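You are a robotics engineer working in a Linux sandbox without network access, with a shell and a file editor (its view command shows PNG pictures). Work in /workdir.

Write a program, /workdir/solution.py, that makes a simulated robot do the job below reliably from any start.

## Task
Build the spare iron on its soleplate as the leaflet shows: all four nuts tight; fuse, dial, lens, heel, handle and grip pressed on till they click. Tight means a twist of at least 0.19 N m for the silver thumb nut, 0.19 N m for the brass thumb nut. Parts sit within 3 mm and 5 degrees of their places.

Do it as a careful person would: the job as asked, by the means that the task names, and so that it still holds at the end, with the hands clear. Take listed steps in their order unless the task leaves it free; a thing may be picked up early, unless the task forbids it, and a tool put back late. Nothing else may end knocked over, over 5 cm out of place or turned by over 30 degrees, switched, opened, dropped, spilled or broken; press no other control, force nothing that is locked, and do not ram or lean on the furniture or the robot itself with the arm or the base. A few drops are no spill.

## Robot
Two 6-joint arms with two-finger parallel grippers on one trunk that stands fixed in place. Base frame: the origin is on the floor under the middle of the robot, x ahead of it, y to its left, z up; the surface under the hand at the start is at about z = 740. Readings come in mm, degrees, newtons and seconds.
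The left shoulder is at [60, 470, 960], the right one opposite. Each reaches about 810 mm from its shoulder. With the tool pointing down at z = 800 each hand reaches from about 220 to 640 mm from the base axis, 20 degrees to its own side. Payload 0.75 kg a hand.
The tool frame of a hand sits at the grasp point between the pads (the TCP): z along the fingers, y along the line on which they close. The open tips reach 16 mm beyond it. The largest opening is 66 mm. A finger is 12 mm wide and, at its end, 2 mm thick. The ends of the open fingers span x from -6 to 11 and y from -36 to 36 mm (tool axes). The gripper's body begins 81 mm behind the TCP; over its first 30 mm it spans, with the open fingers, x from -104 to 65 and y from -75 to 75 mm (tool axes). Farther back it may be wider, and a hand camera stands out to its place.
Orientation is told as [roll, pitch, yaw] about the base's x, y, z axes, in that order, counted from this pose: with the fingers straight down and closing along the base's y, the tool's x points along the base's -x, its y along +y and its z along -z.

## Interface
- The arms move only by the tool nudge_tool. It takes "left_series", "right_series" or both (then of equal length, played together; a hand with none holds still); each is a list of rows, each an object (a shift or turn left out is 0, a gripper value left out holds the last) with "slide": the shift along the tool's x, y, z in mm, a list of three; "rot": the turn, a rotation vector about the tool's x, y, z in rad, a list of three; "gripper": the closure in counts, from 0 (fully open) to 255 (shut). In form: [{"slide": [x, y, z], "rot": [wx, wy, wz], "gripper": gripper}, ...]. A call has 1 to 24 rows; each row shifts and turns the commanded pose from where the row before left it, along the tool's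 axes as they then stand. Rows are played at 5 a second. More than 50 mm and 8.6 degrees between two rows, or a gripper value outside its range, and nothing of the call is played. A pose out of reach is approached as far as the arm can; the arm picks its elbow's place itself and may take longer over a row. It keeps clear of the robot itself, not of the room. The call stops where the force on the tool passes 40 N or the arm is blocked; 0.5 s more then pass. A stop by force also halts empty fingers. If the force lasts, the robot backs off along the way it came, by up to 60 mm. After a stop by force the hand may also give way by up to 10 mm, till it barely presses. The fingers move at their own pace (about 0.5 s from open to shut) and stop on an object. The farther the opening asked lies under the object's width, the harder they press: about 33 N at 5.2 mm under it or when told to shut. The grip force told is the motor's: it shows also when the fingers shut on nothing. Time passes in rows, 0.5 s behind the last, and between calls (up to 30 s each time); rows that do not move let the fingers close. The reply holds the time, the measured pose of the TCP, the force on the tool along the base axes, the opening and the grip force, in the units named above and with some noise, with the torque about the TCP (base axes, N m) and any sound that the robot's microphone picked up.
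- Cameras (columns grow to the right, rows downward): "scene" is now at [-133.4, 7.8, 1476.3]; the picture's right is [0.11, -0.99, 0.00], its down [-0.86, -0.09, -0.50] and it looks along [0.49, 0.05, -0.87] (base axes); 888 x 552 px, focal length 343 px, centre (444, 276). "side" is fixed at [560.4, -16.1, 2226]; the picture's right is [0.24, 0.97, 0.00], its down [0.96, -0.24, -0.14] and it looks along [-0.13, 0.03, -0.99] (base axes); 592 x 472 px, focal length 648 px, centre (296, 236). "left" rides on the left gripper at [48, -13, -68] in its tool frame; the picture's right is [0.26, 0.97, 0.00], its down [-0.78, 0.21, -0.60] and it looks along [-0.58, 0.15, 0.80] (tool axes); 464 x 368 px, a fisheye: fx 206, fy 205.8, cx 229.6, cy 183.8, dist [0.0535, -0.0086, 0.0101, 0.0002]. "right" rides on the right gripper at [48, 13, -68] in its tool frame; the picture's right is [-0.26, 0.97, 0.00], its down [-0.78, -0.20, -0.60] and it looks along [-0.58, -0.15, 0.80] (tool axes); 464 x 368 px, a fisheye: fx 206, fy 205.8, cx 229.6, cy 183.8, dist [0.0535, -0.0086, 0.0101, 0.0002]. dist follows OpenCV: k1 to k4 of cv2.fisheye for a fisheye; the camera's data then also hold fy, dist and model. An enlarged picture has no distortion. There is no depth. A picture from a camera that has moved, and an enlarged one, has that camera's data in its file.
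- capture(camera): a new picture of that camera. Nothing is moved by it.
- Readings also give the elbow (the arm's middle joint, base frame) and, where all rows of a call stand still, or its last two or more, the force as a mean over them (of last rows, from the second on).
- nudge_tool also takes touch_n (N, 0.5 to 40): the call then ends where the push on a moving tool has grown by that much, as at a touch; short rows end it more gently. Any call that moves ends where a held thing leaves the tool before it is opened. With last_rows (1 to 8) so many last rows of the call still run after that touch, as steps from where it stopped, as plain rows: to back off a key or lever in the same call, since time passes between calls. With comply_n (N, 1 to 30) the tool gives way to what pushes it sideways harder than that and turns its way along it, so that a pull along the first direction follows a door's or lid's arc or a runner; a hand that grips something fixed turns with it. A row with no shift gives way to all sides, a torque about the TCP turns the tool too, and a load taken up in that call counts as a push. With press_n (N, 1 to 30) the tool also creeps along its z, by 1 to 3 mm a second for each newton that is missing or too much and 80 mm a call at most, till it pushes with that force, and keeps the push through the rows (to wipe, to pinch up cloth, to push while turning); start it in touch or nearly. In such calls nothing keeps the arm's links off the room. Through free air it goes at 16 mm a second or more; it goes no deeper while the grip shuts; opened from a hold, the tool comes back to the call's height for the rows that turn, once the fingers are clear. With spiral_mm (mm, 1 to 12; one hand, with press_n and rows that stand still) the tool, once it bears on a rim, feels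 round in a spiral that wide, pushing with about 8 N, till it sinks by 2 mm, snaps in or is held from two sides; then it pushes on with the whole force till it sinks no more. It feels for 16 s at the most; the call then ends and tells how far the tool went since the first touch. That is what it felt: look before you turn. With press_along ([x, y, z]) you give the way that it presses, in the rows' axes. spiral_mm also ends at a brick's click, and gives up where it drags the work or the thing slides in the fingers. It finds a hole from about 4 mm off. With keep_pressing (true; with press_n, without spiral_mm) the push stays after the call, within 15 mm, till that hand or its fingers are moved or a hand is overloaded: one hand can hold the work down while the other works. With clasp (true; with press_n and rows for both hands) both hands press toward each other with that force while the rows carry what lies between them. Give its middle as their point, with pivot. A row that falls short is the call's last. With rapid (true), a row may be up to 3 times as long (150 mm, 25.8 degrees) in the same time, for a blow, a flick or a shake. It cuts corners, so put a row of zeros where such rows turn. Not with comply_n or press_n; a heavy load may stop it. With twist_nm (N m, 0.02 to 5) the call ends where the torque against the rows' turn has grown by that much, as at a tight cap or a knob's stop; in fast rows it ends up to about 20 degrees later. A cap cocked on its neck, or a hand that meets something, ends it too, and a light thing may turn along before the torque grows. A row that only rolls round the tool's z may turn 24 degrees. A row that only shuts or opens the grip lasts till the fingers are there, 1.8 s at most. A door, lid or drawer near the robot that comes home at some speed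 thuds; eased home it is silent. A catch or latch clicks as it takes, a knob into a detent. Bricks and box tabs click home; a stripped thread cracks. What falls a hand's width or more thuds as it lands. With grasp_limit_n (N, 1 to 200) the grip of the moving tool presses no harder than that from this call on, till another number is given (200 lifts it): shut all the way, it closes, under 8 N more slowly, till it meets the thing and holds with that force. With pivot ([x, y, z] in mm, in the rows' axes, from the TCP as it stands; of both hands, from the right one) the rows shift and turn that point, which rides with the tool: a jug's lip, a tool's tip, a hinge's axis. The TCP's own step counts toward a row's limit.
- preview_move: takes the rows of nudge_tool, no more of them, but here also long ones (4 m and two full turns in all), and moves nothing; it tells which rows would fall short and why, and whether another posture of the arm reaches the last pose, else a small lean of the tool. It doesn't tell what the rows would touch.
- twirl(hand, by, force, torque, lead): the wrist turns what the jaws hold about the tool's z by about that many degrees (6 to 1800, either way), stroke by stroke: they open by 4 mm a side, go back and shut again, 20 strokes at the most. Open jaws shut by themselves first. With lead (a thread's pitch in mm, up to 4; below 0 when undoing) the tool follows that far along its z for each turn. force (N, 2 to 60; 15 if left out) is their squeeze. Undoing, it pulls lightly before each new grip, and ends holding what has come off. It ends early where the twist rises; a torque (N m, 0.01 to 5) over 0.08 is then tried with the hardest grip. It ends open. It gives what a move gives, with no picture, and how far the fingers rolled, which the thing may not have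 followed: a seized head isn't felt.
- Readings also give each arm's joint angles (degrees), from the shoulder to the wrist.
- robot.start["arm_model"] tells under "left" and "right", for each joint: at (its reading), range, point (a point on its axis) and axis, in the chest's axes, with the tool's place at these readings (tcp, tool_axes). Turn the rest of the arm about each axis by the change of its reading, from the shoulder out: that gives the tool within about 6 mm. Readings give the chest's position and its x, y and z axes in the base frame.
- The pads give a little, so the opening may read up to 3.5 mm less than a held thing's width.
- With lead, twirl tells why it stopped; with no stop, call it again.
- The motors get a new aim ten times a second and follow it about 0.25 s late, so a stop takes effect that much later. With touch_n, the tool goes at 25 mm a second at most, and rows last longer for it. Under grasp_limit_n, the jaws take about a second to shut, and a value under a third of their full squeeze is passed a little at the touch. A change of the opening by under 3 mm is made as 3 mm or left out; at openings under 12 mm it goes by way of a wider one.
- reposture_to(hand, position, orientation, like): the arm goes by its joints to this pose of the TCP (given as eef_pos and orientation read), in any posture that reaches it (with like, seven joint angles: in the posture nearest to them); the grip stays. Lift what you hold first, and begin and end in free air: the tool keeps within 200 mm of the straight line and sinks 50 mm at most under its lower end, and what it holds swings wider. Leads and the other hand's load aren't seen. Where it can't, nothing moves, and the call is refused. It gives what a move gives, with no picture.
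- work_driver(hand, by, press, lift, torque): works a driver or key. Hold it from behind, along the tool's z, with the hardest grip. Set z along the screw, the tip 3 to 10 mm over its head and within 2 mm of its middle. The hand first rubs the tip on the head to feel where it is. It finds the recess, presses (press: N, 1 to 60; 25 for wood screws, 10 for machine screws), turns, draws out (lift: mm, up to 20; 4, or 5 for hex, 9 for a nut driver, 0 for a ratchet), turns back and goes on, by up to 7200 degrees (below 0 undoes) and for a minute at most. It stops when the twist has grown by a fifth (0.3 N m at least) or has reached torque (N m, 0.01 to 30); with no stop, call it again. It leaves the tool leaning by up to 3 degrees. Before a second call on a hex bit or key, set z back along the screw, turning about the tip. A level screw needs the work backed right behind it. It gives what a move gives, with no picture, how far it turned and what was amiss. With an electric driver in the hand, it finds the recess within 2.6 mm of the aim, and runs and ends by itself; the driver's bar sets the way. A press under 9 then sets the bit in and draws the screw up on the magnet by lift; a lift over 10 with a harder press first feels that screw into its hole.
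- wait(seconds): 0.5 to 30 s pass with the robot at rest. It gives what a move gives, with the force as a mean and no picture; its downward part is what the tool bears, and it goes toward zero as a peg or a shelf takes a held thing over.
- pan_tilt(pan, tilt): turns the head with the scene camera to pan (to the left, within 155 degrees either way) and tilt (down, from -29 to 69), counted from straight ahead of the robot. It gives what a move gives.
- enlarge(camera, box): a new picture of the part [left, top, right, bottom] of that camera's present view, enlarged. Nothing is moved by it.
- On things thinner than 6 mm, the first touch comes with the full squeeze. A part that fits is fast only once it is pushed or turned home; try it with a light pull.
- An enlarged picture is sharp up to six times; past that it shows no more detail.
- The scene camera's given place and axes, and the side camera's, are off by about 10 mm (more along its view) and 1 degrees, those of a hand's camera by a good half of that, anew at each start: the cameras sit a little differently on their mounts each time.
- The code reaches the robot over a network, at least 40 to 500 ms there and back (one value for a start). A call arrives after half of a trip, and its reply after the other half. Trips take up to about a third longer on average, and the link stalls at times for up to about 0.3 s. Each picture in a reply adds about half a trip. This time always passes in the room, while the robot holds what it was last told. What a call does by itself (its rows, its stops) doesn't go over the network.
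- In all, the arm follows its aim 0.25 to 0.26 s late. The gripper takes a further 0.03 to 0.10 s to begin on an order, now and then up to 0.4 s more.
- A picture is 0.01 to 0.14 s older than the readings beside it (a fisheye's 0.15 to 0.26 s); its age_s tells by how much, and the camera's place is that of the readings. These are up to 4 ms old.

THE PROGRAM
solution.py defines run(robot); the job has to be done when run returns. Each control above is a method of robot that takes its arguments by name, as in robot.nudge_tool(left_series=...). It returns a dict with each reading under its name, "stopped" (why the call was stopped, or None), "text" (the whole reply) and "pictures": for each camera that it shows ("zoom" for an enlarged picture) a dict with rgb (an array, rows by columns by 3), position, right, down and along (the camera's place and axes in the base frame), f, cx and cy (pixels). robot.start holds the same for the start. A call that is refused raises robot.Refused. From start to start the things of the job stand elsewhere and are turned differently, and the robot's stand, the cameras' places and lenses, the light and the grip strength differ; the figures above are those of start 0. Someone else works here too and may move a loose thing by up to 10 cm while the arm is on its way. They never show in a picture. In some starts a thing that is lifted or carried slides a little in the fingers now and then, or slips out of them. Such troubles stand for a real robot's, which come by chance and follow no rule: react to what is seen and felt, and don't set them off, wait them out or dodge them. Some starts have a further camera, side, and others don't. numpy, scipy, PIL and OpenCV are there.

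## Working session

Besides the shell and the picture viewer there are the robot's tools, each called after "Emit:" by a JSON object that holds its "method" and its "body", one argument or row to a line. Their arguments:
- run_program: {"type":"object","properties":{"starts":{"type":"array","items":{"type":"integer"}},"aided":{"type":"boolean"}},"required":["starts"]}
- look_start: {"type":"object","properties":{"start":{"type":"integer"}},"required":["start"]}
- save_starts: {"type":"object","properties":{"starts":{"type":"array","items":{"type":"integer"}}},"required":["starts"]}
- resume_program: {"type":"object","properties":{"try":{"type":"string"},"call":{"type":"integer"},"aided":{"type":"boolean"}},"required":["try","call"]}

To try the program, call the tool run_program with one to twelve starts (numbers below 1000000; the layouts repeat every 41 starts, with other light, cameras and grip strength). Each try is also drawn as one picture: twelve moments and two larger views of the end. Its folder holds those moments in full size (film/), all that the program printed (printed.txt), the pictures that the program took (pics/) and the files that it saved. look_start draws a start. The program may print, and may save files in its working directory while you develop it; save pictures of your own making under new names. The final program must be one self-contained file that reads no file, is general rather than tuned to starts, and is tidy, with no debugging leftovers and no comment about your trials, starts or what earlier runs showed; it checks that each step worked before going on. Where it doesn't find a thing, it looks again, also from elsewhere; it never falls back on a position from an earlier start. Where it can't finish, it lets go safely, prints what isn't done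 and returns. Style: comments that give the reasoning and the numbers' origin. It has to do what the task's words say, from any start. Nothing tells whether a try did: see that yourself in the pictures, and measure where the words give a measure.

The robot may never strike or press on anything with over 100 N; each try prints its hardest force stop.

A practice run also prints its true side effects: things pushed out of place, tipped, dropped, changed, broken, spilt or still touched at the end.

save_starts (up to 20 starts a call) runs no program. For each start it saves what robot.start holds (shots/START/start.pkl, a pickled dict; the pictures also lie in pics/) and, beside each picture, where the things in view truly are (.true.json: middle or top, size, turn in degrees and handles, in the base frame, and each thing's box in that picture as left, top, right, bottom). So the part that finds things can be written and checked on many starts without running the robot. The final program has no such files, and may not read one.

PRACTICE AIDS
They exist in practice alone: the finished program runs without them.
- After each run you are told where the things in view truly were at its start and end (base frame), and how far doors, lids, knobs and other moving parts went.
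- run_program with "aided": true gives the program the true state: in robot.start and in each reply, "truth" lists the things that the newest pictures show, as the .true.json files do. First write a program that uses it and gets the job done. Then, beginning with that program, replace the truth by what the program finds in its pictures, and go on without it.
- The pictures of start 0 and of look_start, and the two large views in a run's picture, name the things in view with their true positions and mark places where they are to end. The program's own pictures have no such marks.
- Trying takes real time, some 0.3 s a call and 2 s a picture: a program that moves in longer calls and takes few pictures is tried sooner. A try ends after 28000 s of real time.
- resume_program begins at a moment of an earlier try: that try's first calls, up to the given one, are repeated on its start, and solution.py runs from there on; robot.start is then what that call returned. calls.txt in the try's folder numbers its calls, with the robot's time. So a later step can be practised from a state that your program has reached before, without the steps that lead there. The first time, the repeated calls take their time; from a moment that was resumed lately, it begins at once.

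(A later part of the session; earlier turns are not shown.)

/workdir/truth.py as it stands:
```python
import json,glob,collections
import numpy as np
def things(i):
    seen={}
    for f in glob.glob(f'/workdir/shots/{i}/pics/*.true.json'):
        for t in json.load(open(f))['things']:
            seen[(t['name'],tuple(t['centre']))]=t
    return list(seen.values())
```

Emit:
{"method": "run_program", "body": {
  "starts": [16,17,18,19,21,22,23,25,26],
  "aided": true
}}

```text
start 16: the program ran to its end; ended at 16 s after 16 calls; force stops 0; side effects: none; picture: runs/020_start16/film.png
truly, at the start (base frame, mm): brown heating element middle [402.0, 398.0, 758.0], turned -90.0 degrees; white insulating plate middle [490.0, 398.0, 758.0], turned -90.0 degrees; black pressure plate middle [629.0, 441.0, 757.0], turned 42.0 degrees; white spacer middle [486.0, 257.0, 756.0], turned -39.0 degrees; white spacer middle [424.0, 238.0, 756.0], turned -55.0 degrees; blue thermostat middle [647.0, 308.0, 760.0], turned 108.0 degrees; white terminal block middle [572.0, 230.0, 758.0], turned -90.0 degrees; teal skirt middle [560.0, -228.0, 760.0], turned -90.0 degrees; cream hood middle [424.0, -225.0, 767.0], turned -90.0 degrees; silver thumb nut middle [418.0, 289.0, 753.0], turned 125.0 degrees; silver thumb nut middle [350.0, 190.0, 751.0], turned 21.0 degrees; red fuse middle [576.0, 344.0, 755.0], turned 6.0 degrees; brass thumb nut middle [579.0, -420.0, 751.0], turned 165.0 degrees; brass thumb nut middle [316.0, -377.0, 753.0], turned 75.0 degrees; heat dial middle [470.0, -380.0, 754.0], turned -90.0 degrees; orange lamp lens middle [382.0, -385.0, 754.0], turned 153.0 degrees
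truly, at the end (base frame, mm): brown heating element middle [402.0, 398.0, 758.0], turned -90.0 degrees; white insulating plate middle [490.0, 398.0, 758.0], turned -90.0 degrees; black pressure plate middle [629.0, 441.0, 757.0], turned 42.0 degrees; white spacer middle [486.0, 257.0, 756.0], turned -39.0 degrees; white spacer middle [424.0, 238.0, 756.0], turned -55.0 degrees; blue thermostat middle [647.0, 308.0, 760.0], turned 108.0 degrees; white terminal block middle [572.0, 230.0, 758.0], turned -90.0 degrees; teal skirt middle [560.0, -228.0, 760.0], turned -90.0 degrees; cream hood middle [424.0, -225.0, 767.0], turned -90.0 degrees; silver thumb nut middle [418.0, 289.0, 753.0], turned 125.0 degrees; silver thumb nut middle [350.0, 190.0, 751.0], turned 21.0 degrees; red fuse middle [576.0, 344.0, 755.0], turned 6.0 degrees; brass thumb nut middle [579.0, -420.0, 751.0], turned 165.0 degrees; brass thumb nut middle [316.0, -377.0, 753.0], turned 75.0 degrees; heat dial middle [470.0, -380.0, 754.0], turned -90.0 degrees; orange lamp lens middle [382.0, -385.0, 754.0], turned 153.0 degrees
[(True, 1), (True, 8)]

start 17: the program ran to its end; ended at 22 s after 21 calls; force stops 0; side effects: none; picture: runs/020_start17/film.png
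truly, at the start (base frame, mm): brown heating element middle [402.0, 449.0, 758.0], turned -90.0 degrees; white insulating plate middle [490.0, 449.0, 758.0], turned -90.0 degrees; black pressure plate middle [654.0, 523.0, 753.0], turned -20.0 degrees; white spacer middle [280.0, 378.0, 748.0], turned 169.0 degrees; white spacer middle [432.0, 265.0, 756.0], turned 151.0 degrees; blue thermostat middle [662.0, 372.0, 760.0], turned -86.0 degrees; white terminal block middle [574.0, 260.0, 758.0], turned 9.0 degrees; teal skirt middle [560.0, -178.0, 760.0], turned -90.0 degrees; cream hood middle [424.0, -175.0, 767.0], turned -90.0 degrees; silver thumb nut middle [465.0, 550.0, 751.0], turned 162.0 degrees; silver thumb nut middle [498.0, 303.0, 753.0], turned -65.0 degrees; red fuse middle [659.0, 432.0, 747.0], turned -109.0 degrees; brass thumb nut middle [287.0, -365.0, 750.0], turned 176.0 degrees; brass thumb nut middle [315.0, -306.0, 753.0], turned -142.0 degrees; heat dial middle [438.0, -337.0, 754.0], turned 82.0 degrees; orange lamp lens middle [474.0, -294.0, 754.0], turned -87.0 degrees
truly, at the end (base frame, mm): brown heating element middle [402.0, 449.0, 758.0], turned -90.0 degrees; white insulating plate middle [490.0, 449.0, 758.0], turned -90.0 degrees; black pressure plate middle [654.0, 523.0, 753.0], turned -20.0 degrees; white spacer middle [280.0, 378.0, 748.0], turned 169.0 degrees; white spacer middle [432.0, 265.0, 756.0], turned 151.0 degrees; blue thermostat middle [662.0, 372.0, 760.0], turned -86.0 degrees; white terminal block middle [574.0, 260.0, 758.0], turned 9.0 degrees; teal skirt middle [560.0, -178.0, 760.0], turned -90.0 degrees; cream hood middle [424.0, -175.0, 767.0], turned -90.0 degrees; silver thumb nut middle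 [465.0, 550.0, 751.0], turned 162.0 degrees; silver thumb nut middle [498.0, 303.0, 753.0], turned -65.0 degrees; red fuse middle [659.0, 432.0, 747.0], turned -109.0 degrees; brass thumb nut middle [287.0, -365.0, 750.0], turned 176.0 degrees; brass thumb nut middle [315.0, -306.0, 753.0], turned -142.0 degrees; heat dial middle [438.0, -337.0, 754.0], turned 82.0 degrees; orange lamp lens middle [474.0, -294.0, 754.0], turned -87.0 degrees
[(True, 3), (True, 15)]

start 18: the program ran to its end; ended at 21 s after 16 calls; force stops 0; side effects: none; picture: runs/020_start18/film.png
truly, at the start (base frame, mm): brown heating element middle [452.0, 399.0, 758.0], turned -90.0 degrees; white insulating plate middle [540.0, 398.0, 758.0], turned -90.0 degrees; black pressure plate middle [664.0, 373.0, 761.0], turned 174.0 degrees; white spacer middle [365.0, 296.0, 756.0], turned 1.0 degrees; white spacer middle [543.0, 222.0, 756.0], turned 156.0 degrees; blue thermostat middle [651.0, 284.0, 768.0], turned 113.0 degrees; white terminal block middle [639.0, 204.0, 758.0], turned 125.0 degrees; teal skirt middle [610.0, -228.0, 760.0], turned -90.0 degrees; cream hood middle [474.0, -225.0, 767.0], turned -90.0 degrees; silver thumb nut middle [435.0, 290.0, 753.0], turned -90.0 degrees; silver thumb nut middle [363.0, 250.0, 753.0], turned -167.0 degrees; red fuse middle [572.0, 500.0, 753.0], turned 162.0 degrees; brass thumb nut middle [363.0, -314.0, 753.0], turned 26.0 degrees; brass thumb nut middle [375.0, -387.0, 753.0], turned -90.0 degrees; heat dial middle [520.0, -380.0, 754.0], turned -90.0 degrees; orange lamp lens middle [412.0, -400.0, 754.0], turned -111.0 degrees
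truly, at the end (base frame, mm): brown heating element middle [452.0, 399.0, 758.0], turned -90.0 degrees; white insulating plate middle [540.0, 398.0, 758.0], turned -90.0 degrees; black pressure plate middle [664.0, 373.0, 761.0], turned 174.0 degrees; white spacer middle [365.0, 296.0, 756.0], turned 1.0 degrees; white spacer middle [543.0, 222.0, 756.0], turned 156.0 degrees; blue thermostat middle [651.0, 284.0, 768.0], turned 113.0 degrees; white terminal block middle [639.0, 204.0, 758.0], turned 125.0 degrees; teal skirt middle [610.0, -228.0, 760.0], turned -90.0 degrees; cream hood middle [474.0, -225.0, 767.0], turned -90.0 degrees; silver thumb nut middle [435.0, 290.0, 753.0], turned -90.0 degrees; silver thumb nut middle [363.0, 250.0, 753.0], turned -167.0 degrees; red fuse middle [572.0, 500.0, 753.0], turned 162.0 degrees; brass thumb nut middle [363.0, -314.0, 753.0], turned 26.0 degrees; brass thumb nut middle [375.0, -387.0, 753.0], turned -90.0 degrees; heat dial middle [520.0, -380.0, 754.0], turned -90.0 degrees; orange lamp lens middle [412.0, -400.0, 754.0], turned -111.0 degrees
[(True, 11), (True, 8)]

start 19: the program ran to its end; ended at 16 s after 20 calls; force stops 0; side effects: none; picture: runs/020_start19/film.png
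truly, at the start (base frame, mm): brown heating element middle [402.0, 299.0, 758.0], turned -90.0 degrees; white insulating plate middle [490.0, 299.0, 758.0], turned -90.0 degrees; black pressure plate middle [659.0, 329.0, 751.0], turned -66.0 degrees; white spacer middle [327.0, 199.0, 756.0], turned 89.0 degrees; white spacer middle [437.0, 148.0, 756.0], turned -60.0 degrees; blue thermostat middle [524.0, 410.0, 764.0], turned -94.0 degrees; white terminal block middle [604.0, 111.0, 758.0], turned -42.0 degrees; teal skirt middle [560.0, -328.0, 760.0], turned -90.0 degrees; cream hood middle [424.0, -325.0, 767.0], turned -90.0 degrees; silver thumb nut middle [287.0, 187.0, 750.0], turned -47.0 degrees; silver thumb nut middle [355.0, 112.0, 753.0], turned 151.0 degrees; red fuse middle [555.0, 201.0, 755.0], turned -71.0 degrees; brass thumb nut middle [287.0, -439.0, 750.0], turned -71.0 degrees; brass thumb nut middle [316.0, -519.0, 752.0], turned -135.0 degrees; heat dial middle [495.0, -500.0, 754.0], turned 34.0 degrees; orange lamp lens middle [399.0, -502.0, 754.0], turned 48.0 degrees
truly, at the end (base frame, mm): brown heating element middle [402.0, 299.0, 758.0], turned -90.0 degrees; white insulating plate middle [490.0, 299.0, 758.0], turned -90.0 degrees; black pressure plate middle [659.0, 329.0, 751.0], turned -66.0 degrees; white spacer middle [327.0, 199.0, 756.0], turned 89.0 degrees; white spacer middle [437.0, 148.0, 756.0], turned -60.0 degrees; blue thermostat middle [524.0, 410.0, 764.0], turned -94.0 degrees; white terminal block middle [604.0, 111.0, 758.0], turned -42.0 degrees; teal skirt middle [560.0, -328.0, 760.0], turned -90.0 degrees; cream hood middle [424.0, -325.0, 767.0], turned -90.0 degrees; silver thumb nut middle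 [287.0, 187.0, 750.0], turned -47.0 degrees; silver thumb nut middle [355.0, 112.0, 753.0], turned 151.0 degrees; red fuse middle [555.0, 201.0, 755.0], turned -71.0 degrees; brass thumb nut middle [287.0, -439.0, 750.0], turned -71.0 degrees; brass thumb nut middle [316.0, -519.0, 752.0], turned -135.0 degrees; heat dial middle [495.0, -500.0, 754.0], turned 34.0 degrees; orange lamp lens middle [399.0, -502.0, 754.0], turned 48.0 degrees
[(True, 9), (True, 11)]

start 21: the program ran to its end; ended at 19 s after 21 calls; force stops 0; side effects: none; picture: runs/020_start21/film.png
truly, at the start (base frame, mm): brown heating element middle [434.0, 350.0, 758.0], turned -92.0 degrees; white insulating plate middle [522.0, 347.0, 758.0], turned -92.0 degrees; black pressure plate middle [723.0, 296.0, 747.0], turned -102.0 degrees; white spacer middle [361.0, 252.0, 756.0], turned 154.0 degrees; white spacer middle [342.0, 141.0, 748.0], turned 54.0 degrees; blue thermostat middle [617.0, 348.0, 768.0], turned 139.0 degrees; white terminal block middle [598.0, 176.0, 758.0], turned -92.0 degrees; teal skirt middle [610.0, -278.0, 760.0], turned -90.0 degrees; cream hood middle [474.0, -275.0, 767.0], turned -90.0 degrees; silver thumb nut middle [442.0, 223.0, 753.0], turned -45.0 degrees; silver thumb nut middle [382.0, 167.0, 753.0], turned 95.0 degrees; red fuse middle [629.0, 394.0, 755.0], turned -91.0 degrees; brass thumb nut middle [375.0, -380.0, 753.0], turned -90.0 degrees; brass thumb nut middle [375.0, -437.0, 753.0], turned -90.0 degrees; heat dial middle [491.0, -474.0, 752.0], turned 135.0 degrees; orange lamp lens middle [420.0, -457.0, 754.0], turned -143.0 degrees
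truly, at the end (base frame, mm): brown heating element middle [434.0, 350.0, 758.0], turned -92.0 degrees; white insulating plate middle [522.0, 347.0, 758.0], turned -92.0 degrees; black pressure plate middle [723.0, 296.0, 747.0], turned -102.0 degrees; white spacer middle [361.0, 252.0, 756.0], turned 154.0 degrees; white spacer middle [342.0, 141.0, 748.0], turned 54.0 degrees; blue thermostat middle [617.0, 348.0, 768.0], turned 139.0 degrees; white terminal block middle [598.0, 176.0, 758.0], turned -92.0 degrees; teal skirt middle [610.0, -278.0, 760.0], turned -90.0 degrees; cream hood middle [474.0, -275.0, 767.0], turned -90.0 degrees; silver thumb nut middle [442.0, 223.0, 753.0], turned -45.0 degrees; silver thumb nut middle [382.0, 167.0, 753.0], turned 95.0 degrees; red fuse middle [629.0, 394.0, 755.0], turned -91.0 degrees; brass thumb nut middle [375.0, -380.0, 753.0], turned -90.0 degrees; brass thumb nut middle [375.0, -437.0, 753.0], turned -90.0 degrees; heat dial middle [491.0, -474.0, 752.0], turned 135.0 degrees; orange lamp lens middle [420.0, -457.0, 754.0], turned -143.0 degrees
[(True, 6), (True, 9)]

start 22: the program ran to its end; ended at 16 s after 21 calls; force stops 0; side effects: none; picture: runs/020_start22/film.png
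truly, at the start (base frame, mm): brown heating element middle [452.0, 349.0, 758.0], turned -90.0 degrees; white insulating plate middle [540.0, 349.0, 758.0], turned -90.0 degrees; black pressure plate middle [596.0, 465.0, 753.0], turned 130.0 degrees; white spacer middle [322.0, 274.0, 748.0], turned -138.0 degrees; white spacer middle [359.0, 201.0, 756.0], turned -118.0 degrees; blue thermostat middle [655.0, 238.0, 768.0], turned 125.0 degrees; white terminal block middle [568.0, 156.0, 758.0], turned 137.0 degrees; teal skirt middle [595.0, -262.0, 760.0], turned -89.0 degrees; cream hood middle [474.0, -275.0, 767.0], turned -90.0 degrees; silver thumb nut middle [321.0, 423.0, 745.0], turned -72.0 degrees; silver thumb nut middle [456.0, 176.0, 753.0], turned 179.0 degrees; red fuse middle [705.0, 360.0, 747.0], turned 105.0 degrees; brass thumb nut middle [337.0, -364.0, 750.0], turned 61.0 degrees; brass thumb nut middle [375.0, -437.0, 753.0], turned -90.0 degrees; heat dial middle [462.0, -472.0, 752.0], turned 76.0 degrees; orange lamp lens middle [545.0, -473.0, 746.0], turned -87.0 degrees
truly, at the end (base frame, mm): brown heating element middle [452.0, 349.0, 758.0], turned -90.0 degrees; white insulating plate middle [540.0, 349.0, 758.0], turned -90.0 degrees; black pressure plate middle [596.0, 465.0, 753.0], turned 130.0 degrees; white spacer middle [322.0, 274.0, 748.0], turned -138.0 degrees; white spacer middle [359.0, 201.0, 756.0], turned -118.0 degrees; blue thermostat middle [655.0, 238.0, 768.0], turned 125.0 degrees; white terminal block middle [568.0, 156.0, 758.0], turned 137.0 degrees; teal skirt middle [595.0, -262.0, 760.0], turned -89.0 degrees; cream hood middle [474.0, -275.0, 767.0], turned -90.0 degrees; silver thumb nut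 middle [321.0, 423.0, 745.0], turned -72.0 degrees; silver thumb nut middle [456.0, 176.0, 753.0], turned 179.0 degrees; red fuse middle [705.0, 360.0, 747.0], turned 105.0 degrees; brass thumb nut middle [337.0, -364.0, 750.0], turned 61.0 degrees; brass thumb nut middle [375.0, -437.0, 753.0], turned -90.0 degrees; heat dial middle [462.0, -472.0, 752.0], turned 76.0 degrees; orange lamp lens middle [545.0, -473.0, 746.0], turned -87.0 degrees
[(True, 9), (True, 14)]

start 23: the program ran to its end; ended at 15 s after 15 calls; force stops 0; side effects: none; picture: runs/020_start23/film.png
truly, at the start (base frame, mm): brown heating element middle [452.0, 399.0, 758.0], turned -90.0 degrees; white insulating plate middle [540.0, 399.0, 758.0], turned -90.0 degrees; black pressure plate middle [615.0, 413.0, 763.0], turned 89.0 degrees; white spacer middle [501.0, 259.0, 756.0], turned 26.0 degrees; white spacer middle [543.0, 180.0, 747.0], turned -176.0 degrees; blue thermostat middle [736.0, 350.0, 760.0], turned 136.0 degrees; white terminal block middle [641.0, 234.0, 758.0], turned 1.0 degrees; teal skirt middle [610.0, -228.0, 760.0], turned -90.0 degrees; cream hood middle [474.0, -225.0, 767.0], turned -90.0 degrees; silver thumb nut middle [496.0, 499.0, 752.0], turned 118.0 degrees; silver thumb nut middle [491.0, 214.0, 753.0], turned -108.0 degrees; red fuse middle [708.0, 441.0, 747.0], turned 122.0 degrees; brass thumb nut middle [363.0, -346.0, 753.0], turned 68.0 degrees; brass thumb nut middle [375.0, -387.0, 753.0], turned -90.0 degrees; heat dial middle [501.0, -407.0, 754.0], turned 111.0 degrees; orange lamp lens middle [546.0, -384.0, 754.0], turned 93.0 degrees
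truly, at the end (base frame, mm): brown heating element middle [452.0, 399.0, 758.0], turned -90.0 degrees; white insulating plate middle [540.0, 399.0, 758.0], turned -90.0 degrees; black pressure plate middle [615.0, 413.0, 763.0], turned 89.0 degrees; white spacer middle [501.0, 259.0, 756.0], turned 26.0 degrees; white spacer middle [543.0, 180.0, 747.0], turned -176.0 degrees; blue thermostat middle [736.0, 350.0, 760.0], turned 136.0 degrees; white terminal block middle [641.0, 234.0, 758.0], turned 1.0 degrees; teal skirt middle [610.0, -228.0, 760.0], turned -90.0 degrees; cream hood middle [474.0, -225.0, 767.0], turned -90.0 degrees; silver thumb nut middle [496.0, 499.0, 752.0], turned 118.0 degrees; silver thumb nut middle [491.0, 214.0, 753.0], turned -108.0 degrees; red fuse middle [708.0, 441.0, 747.0], turned 122.0 degrees; brass thumb nut middle [363.0, -346.0, 753.0], turned 68.0 degrees; brass thumb nut middle [375.0, -387.0, 753.0], turned -90.0 degrees; heat dial middle [501.0, -407.0, 754.0], turned 111.0 degrees; orange lamp lens middle [546.0, -384.0, 754.0], turned 93.0 degrees
[(True, 9), (True, 12)]

start 25: the program ran to its end; ended at 21 s after 21 calls; force stops 0; side effects: none; picture: runs/020_start25/film.png
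truly, at the start (base frame, mm): brown heating element middle [452.0, 348.0, 758.0], turned -90.0 degrees; white insulating plate middle [540.0, 348.0, 758.0], turned -90.0 degrees; black pressure plate middle [718.0, 335.0, 752.0], turned -150.0 degrees; white spacer middle [396.0, 467.0, 748.0], turned 5.0 degrees; white spacer middle [414.0, 175.0, 756.0], turned 65.0 degrees; blue thermostat middle [558.0, 251.0, 768.0], turned 101.0 degrees; white terminal block middle [648.0, 186.0, 758.0], turned -2.0 degrees; teal skirt middle [610.0, -278.0, 760.0], turned -90.0 degrees; cream hood middle [474.0, -275.0, 767.0], turned -90.0 degrees; silver thumb nut middle [347.0, 226.0, 753.0], turned 11.0 degrees; silver thumb nut middle [542.0, 174.0, 753.0], turned 47.0 degrees; red fuse middle [687.0, 425.0, 751.0], turned -116.0 degrees; brass thumb nut middle [358.0, -370.0, 753.0], turned 104.0 degrees; brass thumb nut middle [375.0, -437.0, 753.0], turned -90.0 degrees; heat dial middle [491.0, -459.0, 754.0], turned -129.0 degrees; orange lamp lens middle [434.0, -498.0, 747.0], turned 177.0 degrees
truly, at the end (base frame, mm): brown heating element middle [452.0, 348.0, 758.0], turned -90.0 degrees; white insulating plate middle [540.0, 348.0, 758.0], turned -90.0 degrees; black pressure plate middle [718.0, 335.0, 752.0], turned -150.0 degrees; white spacer middle [396.0, 467.0, 748.0], turned 5.0 degrees; white spacer middle [414.0, 175.0, 756.0], turned 65.0 degrees; blue thermostat middle [558.0, 251.0, 768.0], turned 101.0 degrees; white terminal block middle [648.0, 186.0, 758.0], turned -2.0 degrees; teal skirt middle [610.0, -278.0, 760.0], turned -90.0 degrees; cream hood middle [474.0, -275.0, 767.0], turned -90.0 degrees; silver thumb nut middle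 [347.0, 226.0, 753.0], turned 11.0 degrees; silver thumb nut middle [542.0, 174.0, 753.0], turned 47.0 degrees; red fuse middle [687.0, 425.0, 751.0], turned -116.0 degrees; brass thumb nut middle [358.0, -370.0, 753.0], turned 104.0 degrees; brass thumb nut middle [375.0, -437.0, 753.0], turned -90.0 degrees; heat dial middle [491.0, -459.0, 754.0], turned -129.0 degrees; orange lamp lens middle [434.0, -498.0, 747.0], turned 177.0 degrees
[(True, 6), (True, 7)]

start 26: the program ran to its end; ended at 18 s after 15 calls; force stops 0; side effects: none; picture: runs/020_start26/film.png
truly, at the start (base frame, mm): brown heating element middle [452.0, 349.0, 758.0], turned -90.0 degrees; white insulating plate middle [540.0, 349.0, 758.0], turned -90.0 degrees; black pressure plate middle [677.0, 444.0, 755.0], turned 83.0 degrees; white spacer middle [354.0, 208.0, 756.0], turned -123.0 degrees; white spacer middle [421.0, 171.0, 756.0], turned -124.0 degrees; blue thermostat middle [705.0, 285.0, 760.0], turned 13.0 degrees; white terminal block middle [648.0, 171.0, 758.0], turned 97.0 degrees; teal skirt middle [594.0, -273.0, 760.0], turned 89.0 degrees; cream hood middle [474.0, -275.0, 767.0], turned -90.0 degrees; silver thumb nut middle [321.0, 371.0, 745.0], turned 171.0 degrees; silver thumb nut middle [542.0, 170.0, 753.0], turned -54.0 degrees; red fuse middle [547.0, 229.0, 755.0], turned 83.0 degrees; brass thumb nut middle [336.0, -378.0, 750.0], turned -162.0 degrees; brass thumb nut middle [341.0, -451.0, 752.0], turned -42.0 degrees; heat dial middle [520.0, -430.0, 754.0], turned -90.0 degrees; orange lamp lens middle [424.0, -419.0, 754.0], turned -50.0 degrees
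truly, at the end (base frame, mm): brown heating element middle [452.0, 349.0, 758.0], turned -90.0 degrees; white insulating plate middle [540.0, 349.0, 758.0], turned -90.0 degrees; black pressure plate middle [677.0, 444.0, 755.0], turned 83.0 degrees; white spacer middle [354.0, 208.0, 756.0], turned -123.0 degrees; white spacer middle [421.0, 171.0, 756.0], turned -124.0 degrees; blue thermostat middle [705.0, 285.0, 760.0], turned 13.0 degrees; white terminal block middle [648.0, 171.0, 758.0], turned 97.0 degrees; teal skirt middle [594.0, -273.0, 760.0], turned 89.0 degrees; cream hood middle [474.0, -275.0, 767.0], turned -90.0 degrees; silver thumb nut middle [321.0, 371.0, 745.0], turned 171.0 degrees; silver thumb nut middle [542.0, 170.0, 753.0], turned -54.0 degrees; red fuse middle [547.0, 229.0, 755.0], turned 83.0 degrees; brass thumb nut middle [336.0, -378.0, 750.0], turned -162.0 degrees; brass thumb nut middle [341.0, -451.0, 752.0], turned -42.0 degrees; heat dial middle [520.0, -430.0, 754.0], turned -90.0 degrees; orange lamp lens middle [424.0, -419.0, 754.0], turned -50.0 degrees
[(True, 20), (True, 8)]
```

Emit:
{"method": "run_program", "body": {
  "starts": [27,28,29,31,32,34,35,36,38],
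  "aided": true
}}

```text
start 27: the program ran to its end; ended at 20 s after 21 calls; force stops 0; side effects: none; picture: runs/021_start27/film.png
truly, at the start (base frame, mm): brown heating element middle [402.0, 499.0, 758.0], turned -90.0 degrees; white insulating plate middle [490.0, 499.0, 758.0], turned -90.0 degrees; black pressure plate middle [637.0, 573.0, 754.0], turned 131.0 degrees; white spacer middle [278.0, 359.0, 748.0], turned -118.0 degrees; white spacer middle [425.0, 282.0, 747.0], turned -169.0 degrees; blue thermostat middle [673.0, 435.0, 760.0], turned -153.0 degrees; white terminal block middle [522.0, 325.0, 758.0], turned 134.0 degrees; teal skirt middle [600.0, -155.0, 760.0], turned 1.0 degrees; cream hood middle [424.0, -125.0, 767.0], turned -90.0 degrees; silver thumb nut middle [316.0, 627.0, 745.0], turned -101.0 degrees; silver thumb nut middle [448.0, 345.0, 753.0], turned -58.0 degrees; red fuse middle [631.0, 380.0, 753.0], turned -125.0 degrees; brass thumb nut middle [291.0, -234.0, 752.0], turned 106.0 degrees; brass thumb nut middle [291.0, -308.0, 752.0], turned -25.0 degrees; heat dial middle [356.0, -301.0, 754.0], turned -102.0 degrees; orange lamp lens middle [419.0, -314.0, 754.0], turned -152.0 degrees
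truly, at the end (base frame, mm): brown heating element middle [402.0, 499.0, 758.0], turned -90.0 degrees; white insulating plate middle [490.0, 499.0, 758.0], turned -90.0 degrees; black pressure plate middle [637.0, 573.0, 754.0], turned 131.0 degrees; white spacer middle [278.0, 359.0, 748.0], turned -118.0 degrees; white spacer middle [425.0, 282.0, 747.0], turned -169.0 degrees; blue thermostat middle [673.0, 435.0, 760.0], turned -153.0 degrees; white terminal block middle [522.0, 325.0, 758.0], turned 134.0 degrees; teal skirt middle [600.0, -155.0, 760.0], turned 1.0 degrees; cream hood middle [424.0, -125.0, 767.0], turned -90.0 degrees; silver thumb nut middle [316.0, 627.0, 745.0], turned -101.0 degrees; silver thumb nut middle [448.0, 345.0, 753.0], turned -58.0 degrees; red fuse middle [631.0, 380.0, 753.0], turned -125.0 degrees; brass thumb nut middle [291.0, -234.0, 752.0], turned 106.0 degrees; brass thumb nut middle [291.0, -308.0, 752.0], turned -25.0 degrees; heat dial middle [356.0, -301.0, 754.0], turned -102.0 degrees; orange lamp lens middle [419.0, -314.0, 754.0], turned -152.0 degrees
[(True, 2), (True, 8)]

start 28: the program ran to its end; ended at 18 s after 16 calls; force stops 0; side effects: none; picture: runs/021_start28/film.png
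truly, at the start (base frame, mm): brown heating element middle [452.0, 349.0, 758.0], turned -90.0 degrees; white insulating plate middle [540.0, 349.0, 758.0], turned -90.0 degrees; black pressure plate middle [625.0, 318.0, 763.0], turned -75.0 degrees; white spacer middle [475.0, 213.0, 756.0], turned -111.0 degrees; white spacer middle [481.0, 153.0, 756.0], turned 25.0 degrees; blue thermostat middle [706.0, 294.0, 760.0], turned 0.0 degrees; white terminal block middle [581.0, 193.0, 758.0], turned -3.0 degrees; teal skirt middle [610.0, -278.0, 760.0], turned -90.0 degrees; cream hood middle [474.0, -275.0, 767.0], turned -90.0 degrees; silver thumb nut middle [351.0, 238.0, 753.0], turned -6.0 degrees; silver thumb nut middle [437.0, 146.0, 753.0], turned -70.0 degrees; red fuse middle [740.0, 344.0, 747.0], turned 70.0 degrees; brass thumb nut middle [375.0, -380.0, 753.0], turned -90.0 degrees; brass thumb nut middle [356.0, -453.0, 753.0], turned -78.0 degrees; heat dial middle [506.0, -441.0, 754.0], turned -92.0 degrees; orange lamp lens middle [457.0, -413.0, 754.0], turned -36.0 degrees
truly, at the end (base frame, mm): brown heating element middle [452.0, 349.0, 758.0], turned -90.0 degrees; white insulating plate middle [540.0, 349.0, 758.0], turned -90.0 degrees; black pressure plate middle [625.0, 318.0, 763.0], turned -75.0 degrees; white spacer middle [475.0, 213.0, 756.0], turned -111.0 degrees; white spacer middle [481.0, 153.0, 756.0], turned 25.0 degrees; blue thermostat middle [706.0, 294.0, 760.0], turned 0.0 degrees; white terminal block middle [581.0, 193.0, 758.0], turned -3.0 degrees; teal skirt middle [610.0, -278.0, 760.0], turned -90.0 degrees; cream hood middle [474.0, -275.0, 767.0], turned -90.0 degrees; silver thumb nut middle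 [351.0, 238.0, 753.0], turned -6.0 degrees; silver thumb nut middle [437.0, 146.0, 753.0], turned -70.0 degrees; red fuse middle [740.0, 344.0, 747.0], turned 70.0 degrees; brass thumb nut middle [375.0, -380.0, 753.0], turned -90.0 degrees; brass thumb nut middle [356.0, -453.0, 753.0], turned -78.0 degrees; heat dial middle [506.0, -441.0, 754.0], turned -92.0 degrees; orange lamp lens middle [457.0, -413.0, 754.0], turned -36.0 degrees
[(True, 5), (True, 5)]

start 29: the program ran to its end; ended at 17 s after 20 calls; force stops 0; side effects: none; picture: runs/021_start29/film.png
truly, at the start (base frame, mm): brown heating element middle [402.0, 349.0, 758.0], turned -90.0 degrees; white insulating plate middle [490.0, 349.0, 758.0], turned -90.0 degrees; black pressure plate middle [619.0, 425.0, 757.0], turned 92.0 degrees; white spacer middle [445.0, 240.0, 756.0], turned -90.0 degrees; white spacer middle [288.0, 139.0, 748.0], turned 79.0 degrees; blue thermostat middle [498.0, 213.0, 768.0], turned -12.0 degrees; white terminal block middle [572.0, 180.0, 758.0], turned -90.0 degrees; teal skirt middle [560.0, -278.0, 760.0], turned -90.0 degrees; cream hood middle [424.0, -275.0, 767.0], turned -90.0 degrees; silver thumb nut middle [385.0, 240.0, 753.0], turned -90.0 degrees; silver thumb nut middle [337.0, 200.0, 753.0], turned 60.0 degrees; red fuse middle [665.0, 289.0, 747.0], turned -178.0 degrees; brass thumb nut middle [325.0, -380.0, 753.0], turned -90.0 degrees; brass thumb nut middle [325.0, -437.0, 753.0], turned -90.0 degrees; heat dial middle [392.0, -430.0, 754.0], turned 39.0 degrees; orange lamp lens middle [502.0, -472.0, 746.0], turned 110.0 degrees
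truly, at the end (base frame, mm): brown heating element middle [402.0, 349.0, 758.0], turned -90.0 degrees; white insulating plate middle [490.0, 349.0, 758.0], turned -90.0 degrees; black pressure plate middle [619.0, 425.0, 757.0], turned 92.0 degrees; white spacer middle [445.0, 240.0, 756.0], turned -90.0 degrees; white spacer middle [288.0, 139.0, 748.0], turned 79.0 degrees; blue thermostat middle [498.0, 213.0, 768.0], turned -12.0 degrees; white terminal block middle [572.0, 180.0, 758.0], turned -90.0 degrees; teal skirt middle [560.0, -278.0, 760.0], turned -90.0 degrees; cream hood middle [424.0, -275.0, 767.0], turned -90.0 degrees; silver thumb nut middle [385.0, 240.0, 753.0], turned -90.0 degrees; silver thumb nut middle [337.0, 200.0, 753.0], turned 60.0 degrees; red fuse middle [665.0, 289.0, 747.0], turned -178.0 degrees; brass thumb nut middle [325.0, -380.0, 753.0], turned -90.0 degrees; brass thumb nut middle [325.0, -437.0, 753.0], turned -90.0 degrees; heat dial middle [392.0, -430.0, 754.0], turned 39.0 degrees; orange lamp lens middle [502.0, -472.0, 746.0], turned 110.0 degrees
[(True, 7), (True, 5)]

start 31: the program ran to its end; ended at 27 s after 21 calls; force stops 0; side effects: none; picture: runs/021_start31/film.png
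truly, at the start (base frame, mm): brown heating element middle [402.0, 399.0, 758.0], turned -90.0 degrees; white insulating plate middle [490.0, 399.0, 758.0], turned -90.0 degrees; black pressure plate middle [613.0, 447.0, 760.0], turned 172.0 degrees; white spacer middle [280.0, 256.0, 748.0], turned -136.0 degrees; white spacer middle [462.0, 183.0, 747.0], turned 150.0 degrees; blue thermostat middle [526.0, 287.0, 768.0], turned 24.0 degrees; white terminal block middle [547.0, 205.0, 758.0], turned -52.0 degrees; teal skirt middle [621.0, -252.0, 761.0], turned 178.0 degrees; cream hood middle [424.0, -225.0, 767.0], turned -90.0 degrees; silver thumb nut middle [446.0, 504.0, 750.0], turned -176.0 degrees; silver thumb nut middle [325.0, 242.0, 753.0], turned -158.0 degrees; red fuse middle [617.0, 321.0, 755.0], turned 173.0 degrees; brass thumb nut middle [325.0, -330.0, 753.0], turned -90.0 degrees; brass thumb nut middle [325.0, -387.0, 753.0], turned -90.0 degrees; heat dial middle [470.0, -380.0, 754.0], turned -90.0 degrees; orange lamp lens middle [520.0, -444.0, 747.0], turned -87.0 degrees
truly, at the end (base frame, mm): brown heating element middle [402.0, 399.0, 758.0], turned -90.0 degrees; white insulating plate middle [490.0, 399.0, 758.0], turned -90.0 degrees; black pressure plate middle [613.0, 447.0, 760.0], turned 172.0 degrees; white spacer middle [280.0, 256.0, 748.0], turned -136.0 degrees; white spacer middle [462.0, 183.0, 747.0], turned 150.0 degrees; blue thermostat middle [526.0, 287.0, 768.0], turned 24.0 degrees; white terminal block middle [547.0, 205.0, 758.0], turned -52.0 degrees; teal skirt middle [621.0, -252.0, 761.0], turned 178.0 degrees; cream hood middle [424.0, -225.0, 767.0], turned -90.0 degrees; silver thumb nut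 middle [446.0, 504.0, 750.0], turned -176.0 degrees; silver thumb nut middle [325.0, 242.0, 753.0], turned -158.0 degrees; red fuse middle [617.0, 321.0, 755.0], turned 173.0 degrees; brass thumb nut middle [325.0, -330.0, 753.0], turned -90.0 degrees; brass thumb nut middle [325.0, -387.0, 753.0], turned -90.0 degrees; heat dial middle [470.0, -380.0, 754.0], turned -90.0 degrees; orange lamp lens middle [520.0, -444.0, 747.0], turned -87.0 degrees
[(True, 3), (True, 4)]

start 32: the program ran to its end; ended at 15 s after 16 calls; force stops 0; side effects: none; picture: runs/021_start32/film.png
truly, at the start (base frame, mm): brown heating element middle [383.0, 503.0, 758.0], turned -84.0 degrees; white insulating plate middle [471.0, 512.0, 758.0], turned -84.0 degrees; black pressure plate middle [600.0, 586.0, 755.0], turned 144.0 degrees; white spacer middle [437.0, 400.0, 756.0], turned -84.0 degrees; white spacer middle [399.0, 318.0, 756.0], turned 114.0 degrees; blue thermostat middle [539.0, 428.0, 768.0], turned -178.0 degrees; white terminal block middle [569.0, 353.0, 758.0], turned -84.0 degrees; teal skirt middle [560.0, -128.0, 760.0], turned -90.0 degrees; cream hood middle [424.0, -125.0, 767.0], turned -90.0 degrees; silver thumb nut middle [291.0, 387.0, 753.0], turned 0.0 degrees; silver thumb nut middle [326.0, 343.0, 753.0], turned 45.0 degrees; red fuse middle [576.0, 473.0, 755.0], turned -87.0 degrees; brass thumb nut middle [325.0, -230.0, 753.0], turned -90.0 degrees; brass thumb nut middle [325.0, -287.0, 753.0], turned -90.0 degrees; heat dial middle [456.0, -260.0, 754.0], turned -95.0 degrees; orange lamp lens middle [418.0, -310.0, 754.0], turned 68.0 degrees
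truly, at the end (base frame, mm): brown heating element middle [383.0, 503.0, 758.0], turned -84.0 degrees; white insulating plate middle [471.0, 512.0, 758.0], turned -84.0 degrees; black pressure plate middle [600.0, 586.0, 755.0], turned 144.0 degrees; white spacer middle [437.0, 400.0, 756.0], turned -84.0 degrees; white spacer middle [399.0, 318.0, 756.0], turned 114.0 degrees; blue thermostat middle [539.0, 428.0, 768.0], turned -178.0 degrees; white terminal block middle [569.0, 353.0, 758.0], turned -84.0 degrees; teal skirt middle [560.0, -128.0, 760.0], turned -90.0 degrees; cream hood middle [424.0, -125.0, 767.0], turned -90.0 degrees; silver thumb nut middle [291.0, 387.0, 753.0], turned 0.0 degrees; silver thumb nut middle [326.0, 343.0, 753.0], turned 45.0 degrees; red fuse middle [576.0, 473.0, 755.0], turned -87.0 degrees; brass thumb nut middle [325.0, -230.0, 753.0], turned -90.0 degrees; brass thumb nut middle [325.0, -287.0, 753.0], turned -90.0 degrees; heat dial middle [456.0, -260.0, 754.0], turned -95.0 degrees; orange lamp lens middle [418.0, -310.0, 754.0], turned 68.0 degrees
[(True, 7), (True, 6)]

start 34: the program ran to its end; ended at 16 s after 15 calls; force stops 0; side effects: none; picture: runs/021_start34/film.png
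truly, at the start (base frame, mm): brown heating element middle [402.0, 399.0, 758.0], turned -90.0 degrees; white insulating plate middle [490.0, 399.0, 758.0], turned -90.0 degrees; black pressure plate middle [592.0, 443.0, 763.0], turned 104.0 degrees; white spacer middle [424.0, 512.0, 747.0], turned -175.0 degrees; white spacer middle [328.0, 209.0, 756.0], turned 30.0 degrees; blue thermostat middle [687.0, 452.0, 760.0], turned 78.0 degrees; white terminal block middle [554.0, 246.0, 758.0], turned -7.0 degrees; teal skirt middle [560.0, -228.0, 760.0], turned -90.0 degrees; cream hood middle [424.0, -225.0, 767.0], turned -90.0 degrees; silver thumb nut middle [365.0, 274.0, 753.0], turned 38.0 degrees; silver thumb nut middle [487.0, 208.0, 753.0], turned 77.0 degrees; red fuse middle [660.0, 303.0, 747.0], turned 112.0 degrees; brass thumb nut middle [299.0, -274.0, 753.0], turned 170.0 degrees; brass thumb nut middle [322.0, -363.0, 753.0], turned 80.0 degrees; heat dial middle [470.0, -380.0, 754.0], turned -90.0 degrees; orange lamp lens middle [419.0, -373.0, 754.0], turned 73.0 degrees
truly, at the end (base frame, mm): brown heating element middle [402.0, 399.0, 758.0], turned -90.0 degrees; white insulating plate middle [490.0, 399.0, 758.0], turned -90.0 degrees; black pressure plate middle [592.0, 443.0, 763.0], turned 104.0 degrees; white spacer middle [424.0, 512.0, 747.0], turned -175.0 degrees; white spacer middle [328.0, 209.0, 756.0], turned 30.0 degrees; blue thermostat middle [687.0, 452.0, 760.0], turned 78.0 degrees; white terminal block middle [554.0, 246.0, 758.0], turned -7.0 degrees; teal skirt middle [560.0, -228.0, 760.0], turned -90.0 degrees; cream hood middle [424.0, -225.0, 767.0], turned -90.0 degrees; silver thumb nut middle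 [365.0, 274.0, 753.0], turned 38.0 degrees; silver thumb nut middle [487.0, 208.0, 753.0], turned 77.0 degrees; red fuse middle [660.0, 303.0, 747.0], turned 112.0 degrees; brass thumb nut middle [299.0, -274.0, 753.0], turned 170.0 degrees; brass thumb nut middle [322.0, -363.0, 753.0], turned 80.0 degrees; heat dial middle [470.0, -380.0, 754.0], turned -90.0 degrees; orange lamp lens middle [419.0, -373.0, 754.0], turned 73.0 degrees
[(True, 10), (True, 6)]

start 35: the program ran to its end; ended at 13 s after 15 calls; force stops 0; side effects: none; picture: runs/021_start35/film.png
truly, at the start (base frame, mm): brown heating element middle [502.0, 449.0, 758.0], turned -90.0 degrees; white insulating plate middle [590.0, 449.0, 758.0], turned -90.0 degrees; black pressure plate middle [666.0, 553.0, 754.0], turned -79.0 degrees; white spacer middle [506.0, 320.0, 756.0], turned 4.0 degrees; white spacer middle [558.0, 261.0, 756.0], turned 154.0 degrees; blue thermostat middle [656.0, 326.0, 768.0], turned 81.0 degrees; white terminal block middle [651.0, 271.0, 758.0], turned 133.0 degrees; teal skirt middle [660.0, -178.0, 760.0], turned -90.0 degrees; cream hood middle [524.0, -175.0, 767.0], turned -90.0 degrees; silver thumb nut middle [397.0, 334.0, 753.0], turned -137.0 degrees; silver thumb nut middle [456.0, 295.0, 753.0], turned 136.0 degrees; red fuse middle [644.0, 415.0, 755.0], turned 158.0 degrees; brass thumb nut middle [425.0, -280.0, 753.0], turned -90.0 degrees; brass thumb nut middle [425.0, -337.0, 753.0], turned -90.0 degrees; heat dial middle [570.0, -330.0, 754.0], turned -90.0 degrees; orange lamp lens middle [474.0, -329.0, 754.0], turned -6.0 degrees
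truly, at the end (base frame, mm): brown heating element middle [502.0, 449.0, 758.0], turned -90.0 degrees; white insulating plate middle [590.0, 449.0, 758.0], turned -90.0 degrees; black pressure plate middle [666.0, 553.0, 754.0], turned -79.0 degrees; white spacer middle [506.0, 320.0, 756.0], turned 4.0 degrees; white spacer middle [558.0, 261.0, 756.0], turned 154.0 degrees; blue thermostat middle [656.0, 326.0, 768.0], turned 81.0 degrees; white terminal block middle [651.0, 271.0, 758.0], turned 133.0 degrees; teal skirt middle [660.0, -178.0, 760.0], turned -90.0 degrees; cream hood middle [524.0, -175.0, 767.0], turned -90.0 degrees; silver thumb nut middle [397.0, 334.0, 753.0], turned -137.0 degrees; silver thumb nut middle [456.0, 295.0, 753.0], turned 136.0 degrees; red fuse middle [644.0, 415.0, 755.0], turned 158.0 degrees; brass thumb nut middle [425.0, -280.0, 753.0], turned -90.0 degrees; brass thumb nut middle [425.0, -337.0, 753.0], turned -90.0 degrees; heat dial middle [570.0, -330.0, 754.0], turned -90.0 degrees; orange lamp lens middle [474.0, -329.0, 754.0], turned -6.0 degrees
[(True, 7), (True, 3)]

start 36: the program ran to its end; ended at 12 s after 15 calls; force stops 0; side effects: none; picture: runs/021_start36/film.png
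truly, at the start (base frame, mm): brown heating element middle [402.0, 349.0, 758.0], turned -90.0 degrees; white insulating plate middle [490.0, 349.0, 758.0], turned -90.0 degrees; black pressure plate middle [542.0, 454.0, 755.0], turned 111.0 degrees; white spacer middle [445.0, 240.0, 756.0], turned -90.0 degrees; white spacer middle [444.0, 147.0, 756.0], turned -10.0 degrees; blue thermostat middle [640.0, 413.0, 765.0], turned -71.0 degrees; white terminal block middle [527.0, 175.0, 758.0], turned -13.0 degrees; teal skirt middle [560.0, -278.0, 760.0], turned -90.0 degrees; cream hood middle [424.0, -275.0, 767.0], turned -90.0 degrees; silver thumb nut middle [351.0, 211.0, 753.0], turned 67.0 degrees; silver thumb nut middle [483.0, 165.0, 753.0], turned 160.0 degrees; red fuse middle [604.0, 251.0, 755.0], turned -5.0 degrees; brass thumb nut middle [291.0, -369.0, 752.0], turned 85.0 degrees; brass thumb nut middle [311.0, -439.0, 753.0], turned -33.0 degrees; heat dial middle [470.0, -430.0, 754.0], turned -90.0 degrees; orange lamp lens middle [428.0, -400.0, 754.0], turned 68.0 degrees
truly, at the end (base frame, mm): brown heating element middle [402.0, 349.0, 758.0], turned -90.0 degrees; white insulating plate middle [490.0, 349.0, 758.0], turned -90.0 degrees; black pressure plate middle [542.0, 454.0, 755.0], turned 111.0 degrees; white spacer middle [445.0, 240.0, 756.0], turned -90.0 degrees; white spacer middle [444.0, 147.0, 756.0], turned -10.0 degrees; blue thermostat middle [640.0, 413.0, 765.0], turned -71.0 degrees; white terminal block middle [527.0, 175.0, 758.0], turned -13.0 degrees; teal skirt middle [560.0, -278.0, 760.0], turned -90.0 degrees; cream hood middle [424.0, -275.0, 767.0], turned -90.0 degrees; silver thumb nut middle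 [351.0, 211.0, 753.0], turned 67.0 degrees; silver thumb nut middle [483.0, 165.0, 753.0], turned 160.0 degrees; red fuse middle [604.0, 251.0, 755.0], turned -5.0 degrees; brass thumb nut middle [291.0, -369.0, 752.0], turned 85.0 degrees; brass thumb nut middle [311.0, -439.0, 753.0], turned -33.0 degrees; heat dial middle [470.0, -430.0, 754.0], turned -90.0 degrees; orange lamp lens middle [428.0, -400.0, 754.0], turned 68.0 degrees
[(True, 20), (True, 4)]

start 38: the program ran to its end; ended at 21 s after 16 calls; force stops 0; side effects: none; picture: runs/021_start38/film.png
truly, at the start (base frame, mm): brown heating element middle [393.0, 291.0, 758.0], turned -90.0 degrees; white insulating plate middle [481.0, 291.0, 758.0], turned -90.0 degrees; black pressure plate middle [581.0, 357.0, 759.0], turned 84.0 degrees; white spacer middle [371.0, 190.0, 756.0], turned -125.0 degrees; white spacer middle [368.0, 118.0, 756.0], turned 47.0 degrees; blue thermostat middle [652.0, 261.0, 760.0], turned -36.0 degrees; white terminal block middle [516.0, 115.0, 758.0], turned 44.0 degrees; teal skirt middle [595.0, -368.0, 760.0], turned -177.0 degrees; cream hood middle [424.0, -325.0, 767.0], turned -90.0 degrees; silver thumb nut middle [318.0, 156.0, 753.0], turned -154.0 degrees; silver thumb nut middle [304.0, 106.0, 753.0], turned -103.0 degrees; red fuse middle [525.0, 180.0, 755.0], turned -158.0 degrees; brass thumb nut middle [325.0, -430.0, 753.0], turned -90.0 degrees; brass thumb nut middle [324.0, -521.0, 751.0], turned -116.0 degrees; heat dial middle [430.0, -462.0, 754.0], turned -163.0 degrees; orange lamp lens middle [376.0, -551.0, 747.0], turned -7.0 degrees
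truly, at the end (base frame, mm): brown heating element middle [393.0, 291.0, 758.0], turned -90.0 degrees; white insulating plate middle [481.0, 291.0, 758.0], turned -90.0 degrees; black pressure plate middle [581.0, 357.0, 759.0], turned 84.0 degrees; white spacer middle [371.0, 190.0, 756.0], turned -125.0 degrees; white spacer middle [368.0, 118.0, 756.0], turned 47.0 degrees; blue thermostat middle [652.0, 261.0, 760.0], turned -36.0 degrees; white terminal block middle [516.0, 115.0, 758.0], turned 44.0 degrees; teal skirt middle [595.0, -368.0, 760.0], turned -177.0 degrees; cream hood middle [424.0, -325.0, 767.0], turned -90.0 degrees; silver thumb nut middle [318.0, 156.0, 753.0], turned -154.0 degrees; silver thumb nut middle [304.0, 106.0, 753.0], turned -103.0 degrees; red fuse middle [525.0, 180.0, 755.0], turned -158.0 degrees; brass thumb nut middle [325.0, -430.0, 753.0], turned -90.0 degrees; brass thumb nut middle [324.0, -521.0, 751.0], turned -116.0 degrees; heat dial middle [430.0, -462.0, 754.0], turned -163.0 degrees; orange lamp lens middle [376.0, -551.0, 747.0], turned -7.0 degrees
[(True, 3), (True, 12)]
```

```bash
cd /workdir; export OMP_NUM_THREADS=1 OPENBLAS_NUM_THREADS=1; (python3 dev/d4.py 16 17 18 19 21 22 23 25 26 > /tmp/dry1.txt 2>&1 &) ; python3 dev/d4.py 27 28 29 31 32 34 35 36 38 > /tmp/dry2.txt 2>&1; sleep 15; cat /tmp/dry1.txt /tmp/dry2.txt; python3 dev/d7.py | awk '{printf "%s; ",$0}' | cut -c1-100
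```

```text
start 16 18s 344  [] low: dial 0.82/0.48 1.0 ['fuse d[-2. -1.  2.] tilt 10/0 dyaw 9']
start 17 14s 427  [] low:  -0.6 []
start 18 13s 449  [] low: dial 0.83/0.46 0.3 []
start 19 18s 483  [] low: therm 0.54/0.97 0.7 []
start 21 13s 525  [] low:  -0.6 ['lens d[-1.  1.  2.] tilt 14/0 dyaw 0']
start 22 16s 559  [] low: silve 0.71/0.48 1.1 ['lens d[0. 0. 1.] tilt 90/0 dyaw 0']
start 23 11s 576  [] low:  0.6 []
start 25 13s 610  [] low:  -0.5 []
start 26 18s 644  [] low: dial 0.82/0.49 silve 0.75/0.44 0.4 []
start 27 16s 355  [] low: fuse 0.52/0.99 0.1 ['spacer d[-2.  1.  2.] tilt 82/90 dyaw 0', 'fuse d[-1. -1.  0.] tilt 32/28 dyaw 8', 'lens d[ 5. -3. -7.] tilt 2/0 dyaw 0']
start 28 13s 423  [] low: dial 0.77/0.46 -0.4 []
start 29 18s 473  [] low: dial 0.81/0.49 0.6 ['fuse d[-2. -0.  2.] tilt 8/0 dyaw 9', 'lens d[0. 0. 1.] tilt 90/0 dyaw 0']
start 31 14s 507  [] low: dial 0.82/0.49 0.4 []
start 32 14s 524  [] low: fuse 0.57/0.95 dial 0.81/0.49 0.2 ['lens d[ 4. -3. -7.] tilt 4/0 dyaw 0']
start 34 13s 540  [] low: dial 0.83/0.50 0.3 []
start 35 11s 557  [] low: dial 0.83/0.48 -0.2 []
start 36 12s 574  [] low: dial 0.82/0.45 -0.7 ['thermostat d[ 4.  2. -2.] tilt 7/17 dyaw -0']
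start 38 14s 608  [] low: dial 0.82/0.47 -0.5 []
0 [480.  39.] [480.  39.] -90.0; 1 [480.  89.] [480.  89.] -90.0; 2 [530. -11.] [530. -11.] -90.0; 3
```

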